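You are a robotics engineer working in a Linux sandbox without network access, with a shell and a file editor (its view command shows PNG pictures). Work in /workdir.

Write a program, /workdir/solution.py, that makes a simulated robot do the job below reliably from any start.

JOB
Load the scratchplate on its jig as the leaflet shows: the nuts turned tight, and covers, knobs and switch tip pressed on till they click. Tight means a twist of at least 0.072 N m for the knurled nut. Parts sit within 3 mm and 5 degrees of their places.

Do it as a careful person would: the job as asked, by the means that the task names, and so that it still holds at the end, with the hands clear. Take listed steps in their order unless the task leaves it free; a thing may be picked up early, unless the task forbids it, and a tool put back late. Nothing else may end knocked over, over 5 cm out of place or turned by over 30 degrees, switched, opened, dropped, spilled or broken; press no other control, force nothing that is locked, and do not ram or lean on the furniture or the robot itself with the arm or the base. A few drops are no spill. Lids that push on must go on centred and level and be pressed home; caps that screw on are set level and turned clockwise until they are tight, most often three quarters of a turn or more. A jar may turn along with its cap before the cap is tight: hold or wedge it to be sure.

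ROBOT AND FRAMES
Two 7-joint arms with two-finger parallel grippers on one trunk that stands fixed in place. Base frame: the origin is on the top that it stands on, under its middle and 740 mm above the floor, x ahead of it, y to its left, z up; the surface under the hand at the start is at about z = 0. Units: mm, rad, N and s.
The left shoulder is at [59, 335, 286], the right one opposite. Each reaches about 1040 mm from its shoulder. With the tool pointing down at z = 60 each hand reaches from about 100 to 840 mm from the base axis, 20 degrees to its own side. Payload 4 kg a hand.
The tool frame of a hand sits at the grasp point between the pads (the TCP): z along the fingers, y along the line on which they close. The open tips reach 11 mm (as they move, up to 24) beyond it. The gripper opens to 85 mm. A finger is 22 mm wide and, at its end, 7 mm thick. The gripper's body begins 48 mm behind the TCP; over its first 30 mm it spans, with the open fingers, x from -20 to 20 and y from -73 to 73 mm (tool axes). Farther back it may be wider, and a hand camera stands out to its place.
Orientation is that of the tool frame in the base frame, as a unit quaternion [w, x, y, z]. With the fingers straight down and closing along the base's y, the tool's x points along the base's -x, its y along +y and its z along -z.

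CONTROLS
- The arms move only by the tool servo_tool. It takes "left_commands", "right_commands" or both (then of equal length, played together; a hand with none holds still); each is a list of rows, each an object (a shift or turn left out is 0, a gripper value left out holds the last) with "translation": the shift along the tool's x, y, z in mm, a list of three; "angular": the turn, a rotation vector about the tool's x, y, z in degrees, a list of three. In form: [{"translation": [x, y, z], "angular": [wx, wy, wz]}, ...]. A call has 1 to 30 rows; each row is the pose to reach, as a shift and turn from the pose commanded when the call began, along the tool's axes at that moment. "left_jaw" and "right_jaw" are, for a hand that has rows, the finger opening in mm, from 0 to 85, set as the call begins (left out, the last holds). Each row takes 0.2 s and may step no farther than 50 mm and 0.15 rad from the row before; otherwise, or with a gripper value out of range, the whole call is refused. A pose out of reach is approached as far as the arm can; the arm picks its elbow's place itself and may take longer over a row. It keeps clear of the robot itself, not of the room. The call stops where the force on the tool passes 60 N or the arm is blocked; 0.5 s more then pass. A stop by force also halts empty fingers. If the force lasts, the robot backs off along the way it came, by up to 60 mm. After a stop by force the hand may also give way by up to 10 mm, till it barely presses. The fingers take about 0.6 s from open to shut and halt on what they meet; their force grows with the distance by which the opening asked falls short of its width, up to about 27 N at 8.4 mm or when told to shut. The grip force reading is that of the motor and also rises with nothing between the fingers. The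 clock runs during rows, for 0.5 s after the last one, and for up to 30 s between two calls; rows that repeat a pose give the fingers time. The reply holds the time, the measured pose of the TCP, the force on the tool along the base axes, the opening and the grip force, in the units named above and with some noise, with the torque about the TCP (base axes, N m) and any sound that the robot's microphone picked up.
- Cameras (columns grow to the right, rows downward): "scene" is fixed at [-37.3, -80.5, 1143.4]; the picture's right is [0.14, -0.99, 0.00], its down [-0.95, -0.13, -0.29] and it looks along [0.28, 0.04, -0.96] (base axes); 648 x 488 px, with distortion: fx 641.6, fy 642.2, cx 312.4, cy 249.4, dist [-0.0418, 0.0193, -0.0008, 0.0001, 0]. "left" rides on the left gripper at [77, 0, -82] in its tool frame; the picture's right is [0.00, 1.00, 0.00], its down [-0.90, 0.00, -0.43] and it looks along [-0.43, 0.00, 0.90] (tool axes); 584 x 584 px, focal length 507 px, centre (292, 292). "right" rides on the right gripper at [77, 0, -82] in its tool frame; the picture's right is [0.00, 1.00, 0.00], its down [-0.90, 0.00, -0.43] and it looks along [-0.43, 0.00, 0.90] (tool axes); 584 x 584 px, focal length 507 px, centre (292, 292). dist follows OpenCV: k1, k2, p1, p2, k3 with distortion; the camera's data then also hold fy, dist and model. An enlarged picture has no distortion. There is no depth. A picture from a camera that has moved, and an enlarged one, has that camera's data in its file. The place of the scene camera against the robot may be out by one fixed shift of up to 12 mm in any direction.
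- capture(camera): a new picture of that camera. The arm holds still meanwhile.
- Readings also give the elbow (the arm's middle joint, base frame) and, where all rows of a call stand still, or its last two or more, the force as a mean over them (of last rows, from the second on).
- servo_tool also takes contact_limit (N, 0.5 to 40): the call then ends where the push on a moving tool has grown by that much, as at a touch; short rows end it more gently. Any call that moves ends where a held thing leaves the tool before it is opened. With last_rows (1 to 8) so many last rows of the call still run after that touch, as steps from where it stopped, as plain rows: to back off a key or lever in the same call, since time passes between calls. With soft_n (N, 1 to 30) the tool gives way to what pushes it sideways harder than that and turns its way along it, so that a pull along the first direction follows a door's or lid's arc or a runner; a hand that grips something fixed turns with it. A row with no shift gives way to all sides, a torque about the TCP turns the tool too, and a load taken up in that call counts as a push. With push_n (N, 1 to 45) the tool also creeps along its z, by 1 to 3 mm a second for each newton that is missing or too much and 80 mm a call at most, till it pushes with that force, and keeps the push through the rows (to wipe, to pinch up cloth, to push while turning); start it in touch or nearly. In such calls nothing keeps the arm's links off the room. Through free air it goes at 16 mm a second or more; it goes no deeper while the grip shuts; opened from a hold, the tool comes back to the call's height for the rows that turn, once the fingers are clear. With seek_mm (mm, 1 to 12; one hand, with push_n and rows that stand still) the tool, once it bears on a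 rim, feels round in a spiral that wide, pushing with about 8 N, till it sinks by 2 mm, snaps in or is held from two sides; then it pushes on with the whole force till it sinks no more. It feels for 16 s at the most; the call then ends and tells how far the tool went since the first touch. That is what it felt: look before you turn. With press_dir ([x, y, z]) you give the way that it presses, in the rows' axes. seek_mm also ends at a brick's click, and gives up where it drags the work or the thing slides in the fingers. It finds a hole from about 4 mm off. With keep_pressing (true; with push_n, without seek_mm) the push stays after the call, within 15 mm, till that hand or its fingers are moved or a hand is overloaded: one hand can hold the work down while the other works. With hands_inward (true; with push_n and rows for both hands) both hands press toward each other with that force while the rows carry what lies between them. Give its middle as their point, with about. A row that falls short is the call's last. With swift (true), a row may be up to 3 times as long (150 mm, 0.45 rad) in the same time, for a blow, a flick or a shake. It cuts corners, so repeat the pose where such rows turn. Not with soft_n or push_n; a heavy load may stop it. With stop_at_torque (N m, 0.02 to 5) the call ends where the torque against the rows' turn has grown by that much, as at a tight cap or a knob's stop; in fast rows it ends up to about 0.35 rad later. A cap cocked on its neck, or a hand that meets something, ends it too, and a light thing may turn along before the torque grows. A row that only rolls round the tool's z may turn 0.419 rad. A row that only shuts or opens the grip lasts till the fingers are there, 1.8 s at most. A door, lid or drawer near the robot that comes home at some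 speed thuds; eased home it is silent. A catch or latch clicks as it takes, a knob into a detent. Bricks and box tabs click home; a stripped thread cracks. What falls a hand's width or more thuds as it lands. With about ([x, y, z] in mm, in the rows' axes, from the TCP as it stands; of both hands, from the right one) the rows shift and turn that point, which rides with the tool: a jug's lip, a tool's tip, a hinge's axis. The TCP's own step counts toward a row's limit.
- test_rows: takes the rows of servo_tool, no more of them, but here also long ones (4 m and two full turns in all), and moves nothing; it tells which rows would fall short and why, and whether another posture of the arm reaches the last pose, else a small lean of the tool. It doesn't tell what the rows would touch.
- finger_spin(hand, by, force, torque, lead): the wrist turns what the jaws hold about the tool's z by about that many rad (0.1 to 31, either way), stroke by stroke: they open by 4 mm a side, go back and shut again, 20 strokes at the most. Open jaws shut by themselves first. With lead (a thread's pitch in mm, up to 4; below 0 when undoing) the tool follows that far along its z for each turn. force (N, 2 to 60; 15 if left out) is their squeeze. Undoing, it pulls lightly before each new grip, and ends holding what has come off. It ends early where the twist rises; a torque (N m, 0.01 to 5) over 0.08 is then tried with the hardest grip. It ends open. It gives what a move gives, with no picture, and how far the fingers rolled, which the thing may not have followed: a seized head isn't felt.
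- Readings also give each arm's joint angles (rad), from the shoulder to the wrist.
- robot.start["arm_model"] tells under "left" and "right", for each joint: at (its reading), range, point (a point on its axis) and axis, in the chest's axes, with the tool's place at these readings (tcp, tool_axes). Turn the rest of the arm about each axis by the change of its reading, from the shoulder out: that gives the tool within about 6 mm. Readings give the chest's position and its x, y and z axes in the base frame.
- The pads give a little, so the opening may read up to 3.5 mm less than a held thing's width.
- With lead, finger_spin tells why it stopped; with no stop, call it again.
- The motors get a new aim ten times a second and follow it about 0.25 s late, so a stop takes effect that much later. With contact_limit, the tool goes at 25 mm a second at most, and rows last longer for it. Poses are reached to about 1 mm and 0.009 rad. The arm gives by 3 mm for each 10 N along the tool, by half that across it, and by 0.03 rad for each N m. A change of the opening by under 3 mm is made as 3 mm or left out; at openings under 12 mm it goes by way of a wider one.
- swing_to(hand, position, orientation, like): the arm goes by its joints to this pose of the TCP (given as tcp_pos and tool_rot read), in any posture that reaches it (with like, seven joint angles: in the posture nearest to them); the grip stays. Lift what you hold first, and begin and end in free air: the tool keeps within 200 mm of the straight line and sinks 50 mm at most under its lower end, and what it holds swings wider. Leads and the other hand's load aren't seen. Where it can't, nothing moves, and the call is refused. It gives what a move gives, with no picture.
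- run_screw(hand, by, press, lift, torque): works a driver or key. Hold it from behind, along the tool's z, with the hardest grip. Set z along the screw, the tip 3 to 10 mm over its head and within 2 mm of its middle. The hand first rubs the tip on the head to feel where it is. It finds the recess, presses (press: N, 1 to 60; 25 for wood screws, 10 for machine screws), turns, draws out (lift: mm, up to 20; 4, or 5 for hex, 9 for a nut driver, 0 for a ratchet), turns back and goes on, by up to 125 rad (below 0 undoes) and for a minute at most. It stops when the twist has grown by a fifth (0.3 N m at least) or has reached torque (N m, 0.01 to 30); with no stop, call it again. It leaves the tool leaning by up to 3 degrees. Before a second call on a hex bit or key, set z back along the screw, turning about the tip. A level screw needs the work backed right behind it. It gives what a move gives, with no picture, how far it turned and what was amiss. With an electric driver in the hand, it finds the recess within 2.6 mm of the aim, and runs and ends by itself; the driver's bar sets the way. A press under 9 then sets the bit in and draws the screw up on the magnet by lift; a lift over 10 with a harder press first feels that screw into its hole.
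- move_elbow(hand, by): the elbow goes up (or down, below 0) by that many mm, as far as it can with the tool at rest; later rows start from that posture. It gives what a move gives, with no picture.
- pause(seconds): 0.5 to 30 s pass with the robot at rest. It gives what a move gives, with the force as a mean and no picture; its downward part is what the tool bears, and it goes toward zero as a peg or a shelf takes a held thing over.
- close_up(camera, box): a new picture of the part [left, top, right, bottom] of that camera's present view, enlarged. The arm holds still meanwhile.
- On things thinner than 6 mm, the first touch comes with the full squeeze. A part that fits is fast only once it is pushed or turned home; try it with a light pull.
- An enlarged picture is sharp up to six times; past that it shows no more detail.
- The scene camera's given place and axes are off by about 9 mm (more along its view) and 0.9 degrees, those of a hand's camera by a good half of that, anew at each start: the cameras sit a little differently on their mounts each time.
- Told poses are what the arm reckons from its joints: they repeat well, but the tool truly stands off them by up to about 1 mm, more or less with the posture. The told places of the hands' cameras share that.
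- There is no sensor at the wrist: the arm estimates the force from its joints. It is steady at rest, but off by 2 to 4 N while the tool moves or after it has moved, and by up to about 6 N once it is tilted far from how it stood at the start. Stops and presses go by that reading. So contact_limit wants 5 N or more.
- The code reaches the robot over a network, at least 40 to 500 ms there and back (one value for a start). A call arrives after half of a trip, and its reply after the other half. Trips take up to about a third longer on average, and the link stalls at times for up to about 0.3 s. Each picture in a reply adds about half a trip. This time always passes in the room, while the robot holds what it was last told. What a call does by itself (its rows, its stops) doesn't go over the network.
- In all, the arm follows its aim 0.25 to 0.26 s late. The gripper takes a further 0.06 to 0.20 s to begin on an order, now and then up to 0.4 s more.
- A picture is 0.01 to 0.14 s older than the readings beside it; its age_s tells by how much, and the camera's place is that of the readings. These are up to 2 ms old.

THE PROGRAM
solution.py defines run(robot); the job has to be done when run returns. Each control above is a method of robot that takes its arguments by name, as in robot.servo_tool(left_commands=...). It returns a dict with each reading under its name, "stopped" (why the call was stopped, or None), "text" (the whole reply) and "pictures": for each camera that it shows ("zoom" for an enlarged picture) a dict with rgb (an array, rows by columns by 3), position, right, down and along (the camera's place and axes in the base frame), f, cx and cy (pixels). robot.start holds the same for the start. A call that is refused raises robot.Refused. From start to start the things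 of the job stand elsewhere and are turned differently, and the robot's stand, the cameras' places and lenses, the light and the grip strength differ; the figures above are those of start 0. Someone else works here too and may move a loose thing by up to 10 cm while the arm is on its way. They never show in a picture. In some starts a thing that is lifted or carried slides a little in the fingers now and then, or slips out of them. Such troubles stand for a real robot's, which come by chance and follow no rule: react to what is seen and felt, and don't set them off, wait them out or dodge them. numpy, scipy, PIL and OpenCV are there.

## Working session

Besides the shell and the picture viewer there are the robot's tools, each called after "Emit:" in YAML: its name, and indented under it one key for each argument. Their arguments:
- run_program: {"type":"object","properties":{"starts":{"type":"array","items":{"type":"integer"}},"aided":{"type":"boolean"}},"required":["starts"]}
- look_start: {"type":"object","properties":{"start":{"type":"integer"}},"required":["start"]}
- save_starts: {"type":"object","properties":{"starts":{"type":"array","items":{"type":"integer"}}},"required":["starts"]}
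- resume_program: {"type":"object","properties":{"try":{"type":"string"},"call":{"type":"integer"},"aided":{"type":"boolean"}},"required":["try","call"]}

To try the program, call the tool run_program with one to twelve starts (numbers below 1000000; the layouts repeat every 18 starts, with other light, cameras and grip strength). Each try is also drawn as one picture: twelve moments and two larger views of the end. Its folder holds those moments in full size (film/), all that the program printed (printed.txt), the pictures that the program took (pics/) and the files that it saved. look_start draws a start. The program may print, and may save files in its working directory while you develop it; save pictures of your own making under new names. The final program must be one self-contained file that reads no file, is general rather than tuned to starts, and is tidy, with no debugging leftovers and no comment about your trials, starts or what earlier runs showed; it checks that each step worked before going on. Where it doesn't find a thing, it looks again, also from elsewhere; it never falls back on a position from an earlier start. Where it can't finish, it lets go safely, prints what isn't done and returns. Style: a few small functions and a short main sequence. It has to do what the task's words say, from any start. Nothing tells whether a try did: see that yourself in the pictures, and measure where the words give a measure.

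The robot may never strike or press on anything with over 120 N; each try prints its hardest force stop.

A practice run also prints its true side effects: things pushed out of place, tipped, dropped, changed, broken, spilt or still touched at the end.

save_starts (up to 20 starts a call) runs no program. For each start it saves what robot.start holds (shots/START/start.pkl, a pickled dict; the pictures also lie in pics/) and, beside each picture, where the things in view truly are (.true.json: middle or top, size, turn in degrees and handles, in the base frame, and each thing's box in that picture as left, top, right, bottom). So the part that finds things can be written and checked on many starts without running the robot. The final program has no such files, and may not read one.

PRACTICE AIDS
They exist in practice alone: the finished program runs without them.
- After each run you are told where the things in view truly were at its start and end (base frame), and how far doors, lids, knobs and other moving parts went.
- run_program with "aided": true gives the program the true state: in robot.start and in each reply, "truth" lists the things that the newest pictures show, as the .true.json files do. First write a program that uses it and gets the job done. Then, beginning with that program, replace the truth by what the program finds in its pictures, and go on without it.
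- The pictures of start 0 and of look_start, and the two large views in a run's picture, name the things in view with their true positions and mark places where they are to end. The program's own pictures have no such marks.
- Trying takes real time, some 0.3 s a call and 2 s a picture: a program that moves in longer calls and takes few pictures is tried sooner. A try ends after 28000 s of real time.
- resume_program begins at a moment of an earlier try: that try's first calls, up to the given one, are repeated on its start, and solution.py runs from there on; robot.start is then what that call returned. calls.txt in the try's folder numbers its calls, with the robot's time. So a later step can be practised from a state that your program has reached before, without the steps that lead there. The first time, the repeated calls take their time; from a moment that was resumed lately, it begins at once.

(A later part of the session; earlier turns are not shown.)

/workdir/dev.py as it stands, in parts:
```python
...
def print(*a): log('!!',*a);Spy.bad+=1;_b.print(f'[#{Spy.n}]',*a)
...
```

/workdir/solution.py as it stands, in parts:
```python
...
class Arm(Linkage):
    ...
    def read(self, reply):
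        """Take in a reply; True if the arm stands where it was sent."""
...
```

View /workdir/v/m1.jpg

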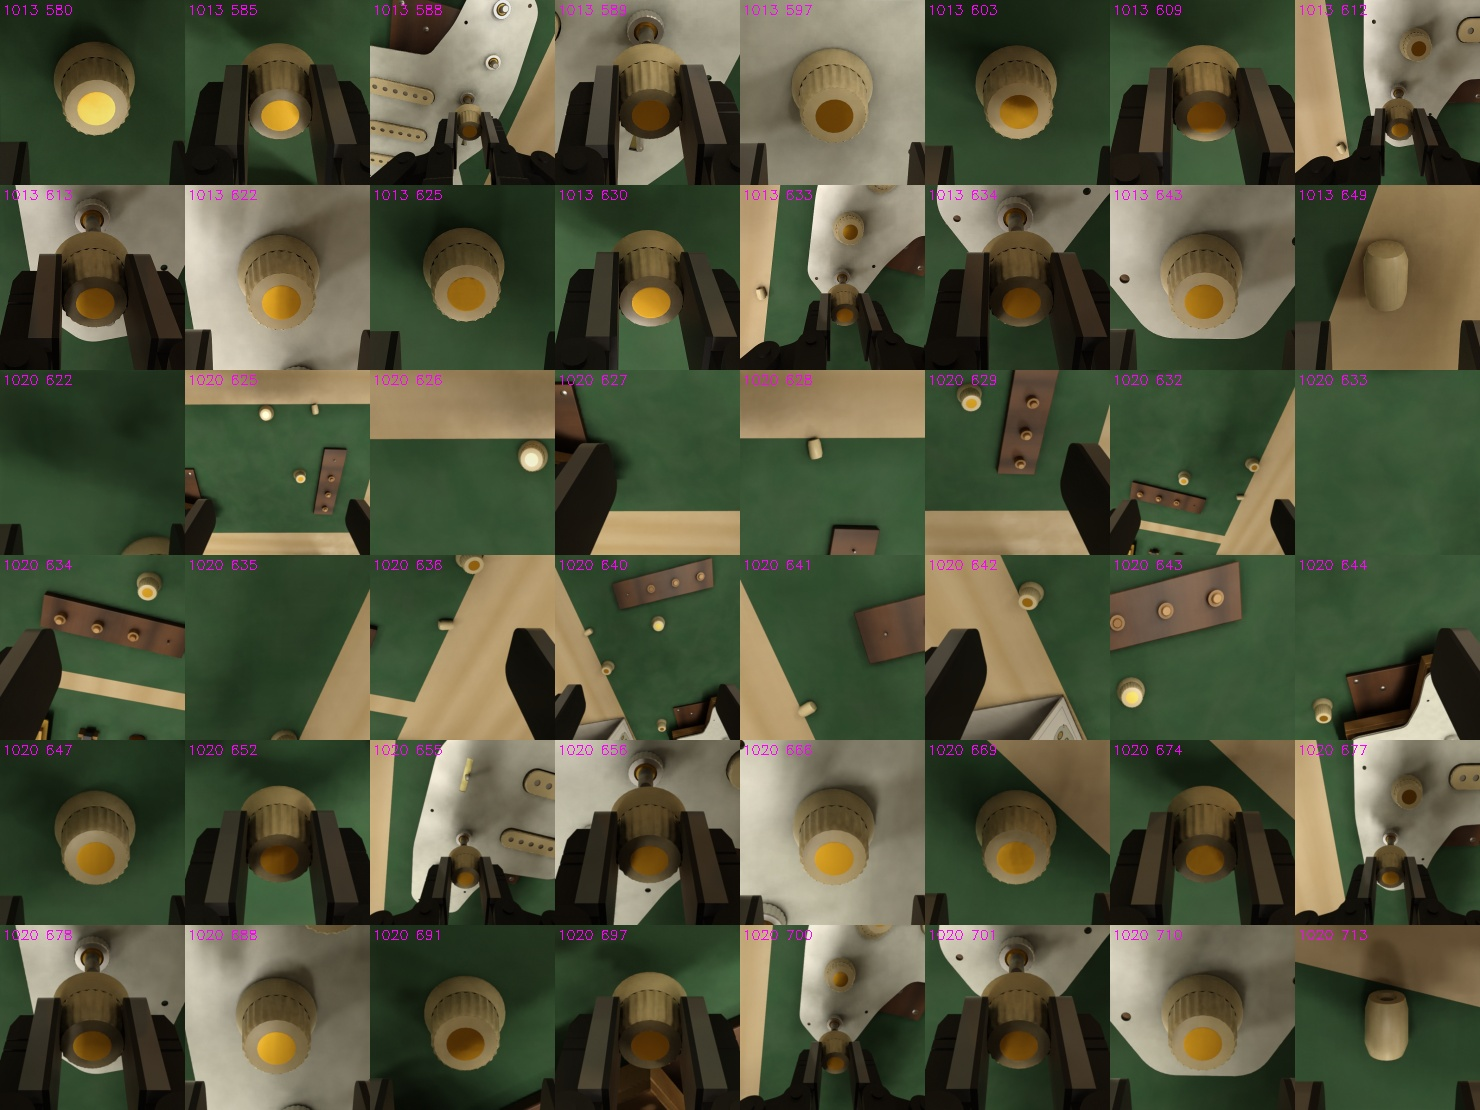

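```bash
cd /workdir && md5sum solution.py final_v33.py && python3 -c "import ast;ast.parse(open('solution.py').read());print('parses')" && wc -l solution.py && grep -nE "open\(|pickle|truth|np\.load|imread|imwrite|\.save\(|import " solution.py; echo ---; grep -niE "start [0-9]|trial|debug|todo|earlier run" solution.py; echo ---; tail -n 70 solution.py; ls
```

```text
e271a655c601faef213f919c78d2aa9f  solution.py
e271a655c601faef213f919c78d2aa9f  final_v33.py
parses
1868 solution.py
7:import itertools
8:from collections import namedtuple
9:from contextlib import suppress
10:from functools import cached_property, lru_cache
11:from operator import attrgetter, itemgetter
13:import cv2
14:import numpy as np
15:from numpy.lib.stride_tricks import sliding_window_view
16:from scipy.ndimage import maximum_filter
17:from scipy.optimize import least_squares
18:from scipy.sparse import csr_matrix
19:from scipy.spatial import ConvexHull, cKDTree
20:from scipy.spatial.transform import Rotation
---
1858:    todo, bench = [(kind, spot) for kind, spots in STEPS for spot in spots], None
1862:        while todo:
1863:            install(bench, *todo[0])
1864:            todo.pop(0)
1866:        print(f"Stopped: {trouble}. Not fitted: {', '.join(kind.name for kind, _ in todo)}.")
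---
    for _ in range(3):
        if not tight:
            arm.move(shift(*(goal @ grip - arm.aim)[:3, 3]) @ arm.aim)
            arm.call("finger_spin", hand=arm.name, by=12, force=15, torque=0.14, lead=PITCH)
            tight = "twist" in str(arm.stopped)
    let_go(arm, 30)
    return check(bench, arm, nut, sight_goal(bench, arm, home)) < 3 and tight


def fasten(bench, part, goal):
    """Turn or press a placed part home, where that is still to do."""
    goal = part.kind.nearest(goal, part.pose)
    if part.kind is NUT:
        home = tighten(bench, part, goal)
    elif part.fastened or (part.kind not in CLICKS and part.pose[2, 3] - goal[2, 3] < 2.2):
        home = True
    else:
        arm = poke(bench, part)
        home = check(bench, arm, part, sight_goal(bench, arm, goal)) < 2.2 or part.fastened
    if not home:
        raise Mishap("it isn't home yet", 6)
    part.pose = flat(*part.pose[:2, 3], goal[2, 3], yaw_of(part.pose))


# ---------------------------------------------------------------- the job

def install(bench, kind, spot):
    """Bring one part of a kind to its place and fasten it there."""
    part, trouble = None, 0
    while trouble < 36:
        goal = bench.jig.pose @ shift(*spot, kind.seat.z)
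        try:
            if trouble:
                recover(bench)
            if not (part and part.placed):
                part = deliver(bench, kind, goal)
            return fasten(bench, part, goal)
        except Mishap as mishap:
            print(f"{kind.name}: {mishap}")
            trouble += mishap.weight
    raise Mishap(f"the {kind.name} could not be fitted")


def withdraw(bench):
    """Leave whatever the hands still hold, and take them clear."""
    with suppress(Mishap):
        recover(bench)
    for arm in bench.arms:
        if arm.part:
            arm.move(raised(arm.aim, -arm.part.corners[:, 2].min()), step=4, contact_limit=6)
            let_go(arm, arm.width + 8)
        bench.park(arm)


STEPS = [(PICKUP, PICKUP_PLACES), (COVER, PICKUP_PLACES), (POT, POT_PLACES), (SWITCH, [SWITCH_PLACE]),
         (PLATE, [(0, 0)]), (NUT, POT_PLACES), (KNOB, POT_PLACES), (TIP, [SWITCH_PLACE])]


def run(robot):
    todo, bench = [(kind, spot) for kind, spots in STEPS for spot in spots], None
    try:
        bench = Bench(robot)
        bench.survey()
        while todo:
            install(bench, *todo[0])
            todo.pop(0)
    except Exception as trouble:
        print(f"Stopped: {trouble}. Not fitted: {', '.join(kind.name for kind, _ in todo)}.")
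    if bench:
        withdraw(bench)
base0.py
build.sh
cal0.py
cal_all.pkl
cal_s0.pkl
chk.py
chk2.py
dev.py
dr.py
dv.py
e1.py
e10.py
e11.py
e12.py
e13.py
e2.py
e20.py
e3.py
e30.py
e31.py
e32.py
e33.py
e34.py
e4.py
e5.py
e6.py
e7.py
e8.py
e9.py
ed.py
ends.py
f16.txt
f8.txt
fa.txt
fake.py
fallen_0.pkl
fallen_10.pkl
fallen_3.pkl
fallen_5.pkl
fb.txt
final_v33.py
fv.py
jigfit.pkl
k0.py
lib.py
lib_old.py
lk.py
m_fing.py
m_jig.py
m_parts.py
m_plate.py
m_plate2.py
mdl.py
mkrs.py
mont.py
o1.txt
o2.txt
p.out
p1.py
p2.py
p3.py
p4.py
p5.py
p6.py
p7.py
pics
platefit.pkl
platefit2.pkl
prof.out
quiet.py
rs.py
runs
scan_1.pkl
scan_12.pkl
seg.sh
shots
solution.py
src
src_v22
src_v28
src_v30
src_v33
st.py
start0
sv.py
t1.py
t10.py
t11.py
t12.py
t13.py
t14.py
t15.py
t16.py
t17.py
t18.py
t19.py
t2.py
t20.py
t3.py
t4.out
t4.py
t5.py
t6.py
t7.py
t8.py
t9.py
t_check.py
t_clear.py
t_fall.py
t_jig.py
t_lean.py
t_n2.py
t_nut.py
t_pot.py
t_pot2.py
t_prof.py
t_reach.py
t_right.py
t_scan.py
t_scan2.py
t_scene.py
t_stat.py
t_take.py
t_tip.py
t_v.py
t_w.py
t_wall.py
things_1.pkl
things_12.pkl
things_13.pkl
things_16.pkl
things_17.pkl
things_2.pkl
things_3.pkl
things_4.pkl
things_5.pkl
things_6.pkl
things_7.pkl
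things_8.pkl
tips.pkl
top.txt
tr.py
trace.txt
v
world_0.pkl
world_1.pkl
world_10.pkl
world_11.pkl
world_12.pkl
world_13.pkl
world_14.pkl
world_15.pkl
world_16.pkl
world_17.pkl
world_2.pkl
world_3.pkl
world_4.pkl
world_5.pkl
world_6.pkl
world_7.pkl
world_8.pkl
world_9.pkl
```

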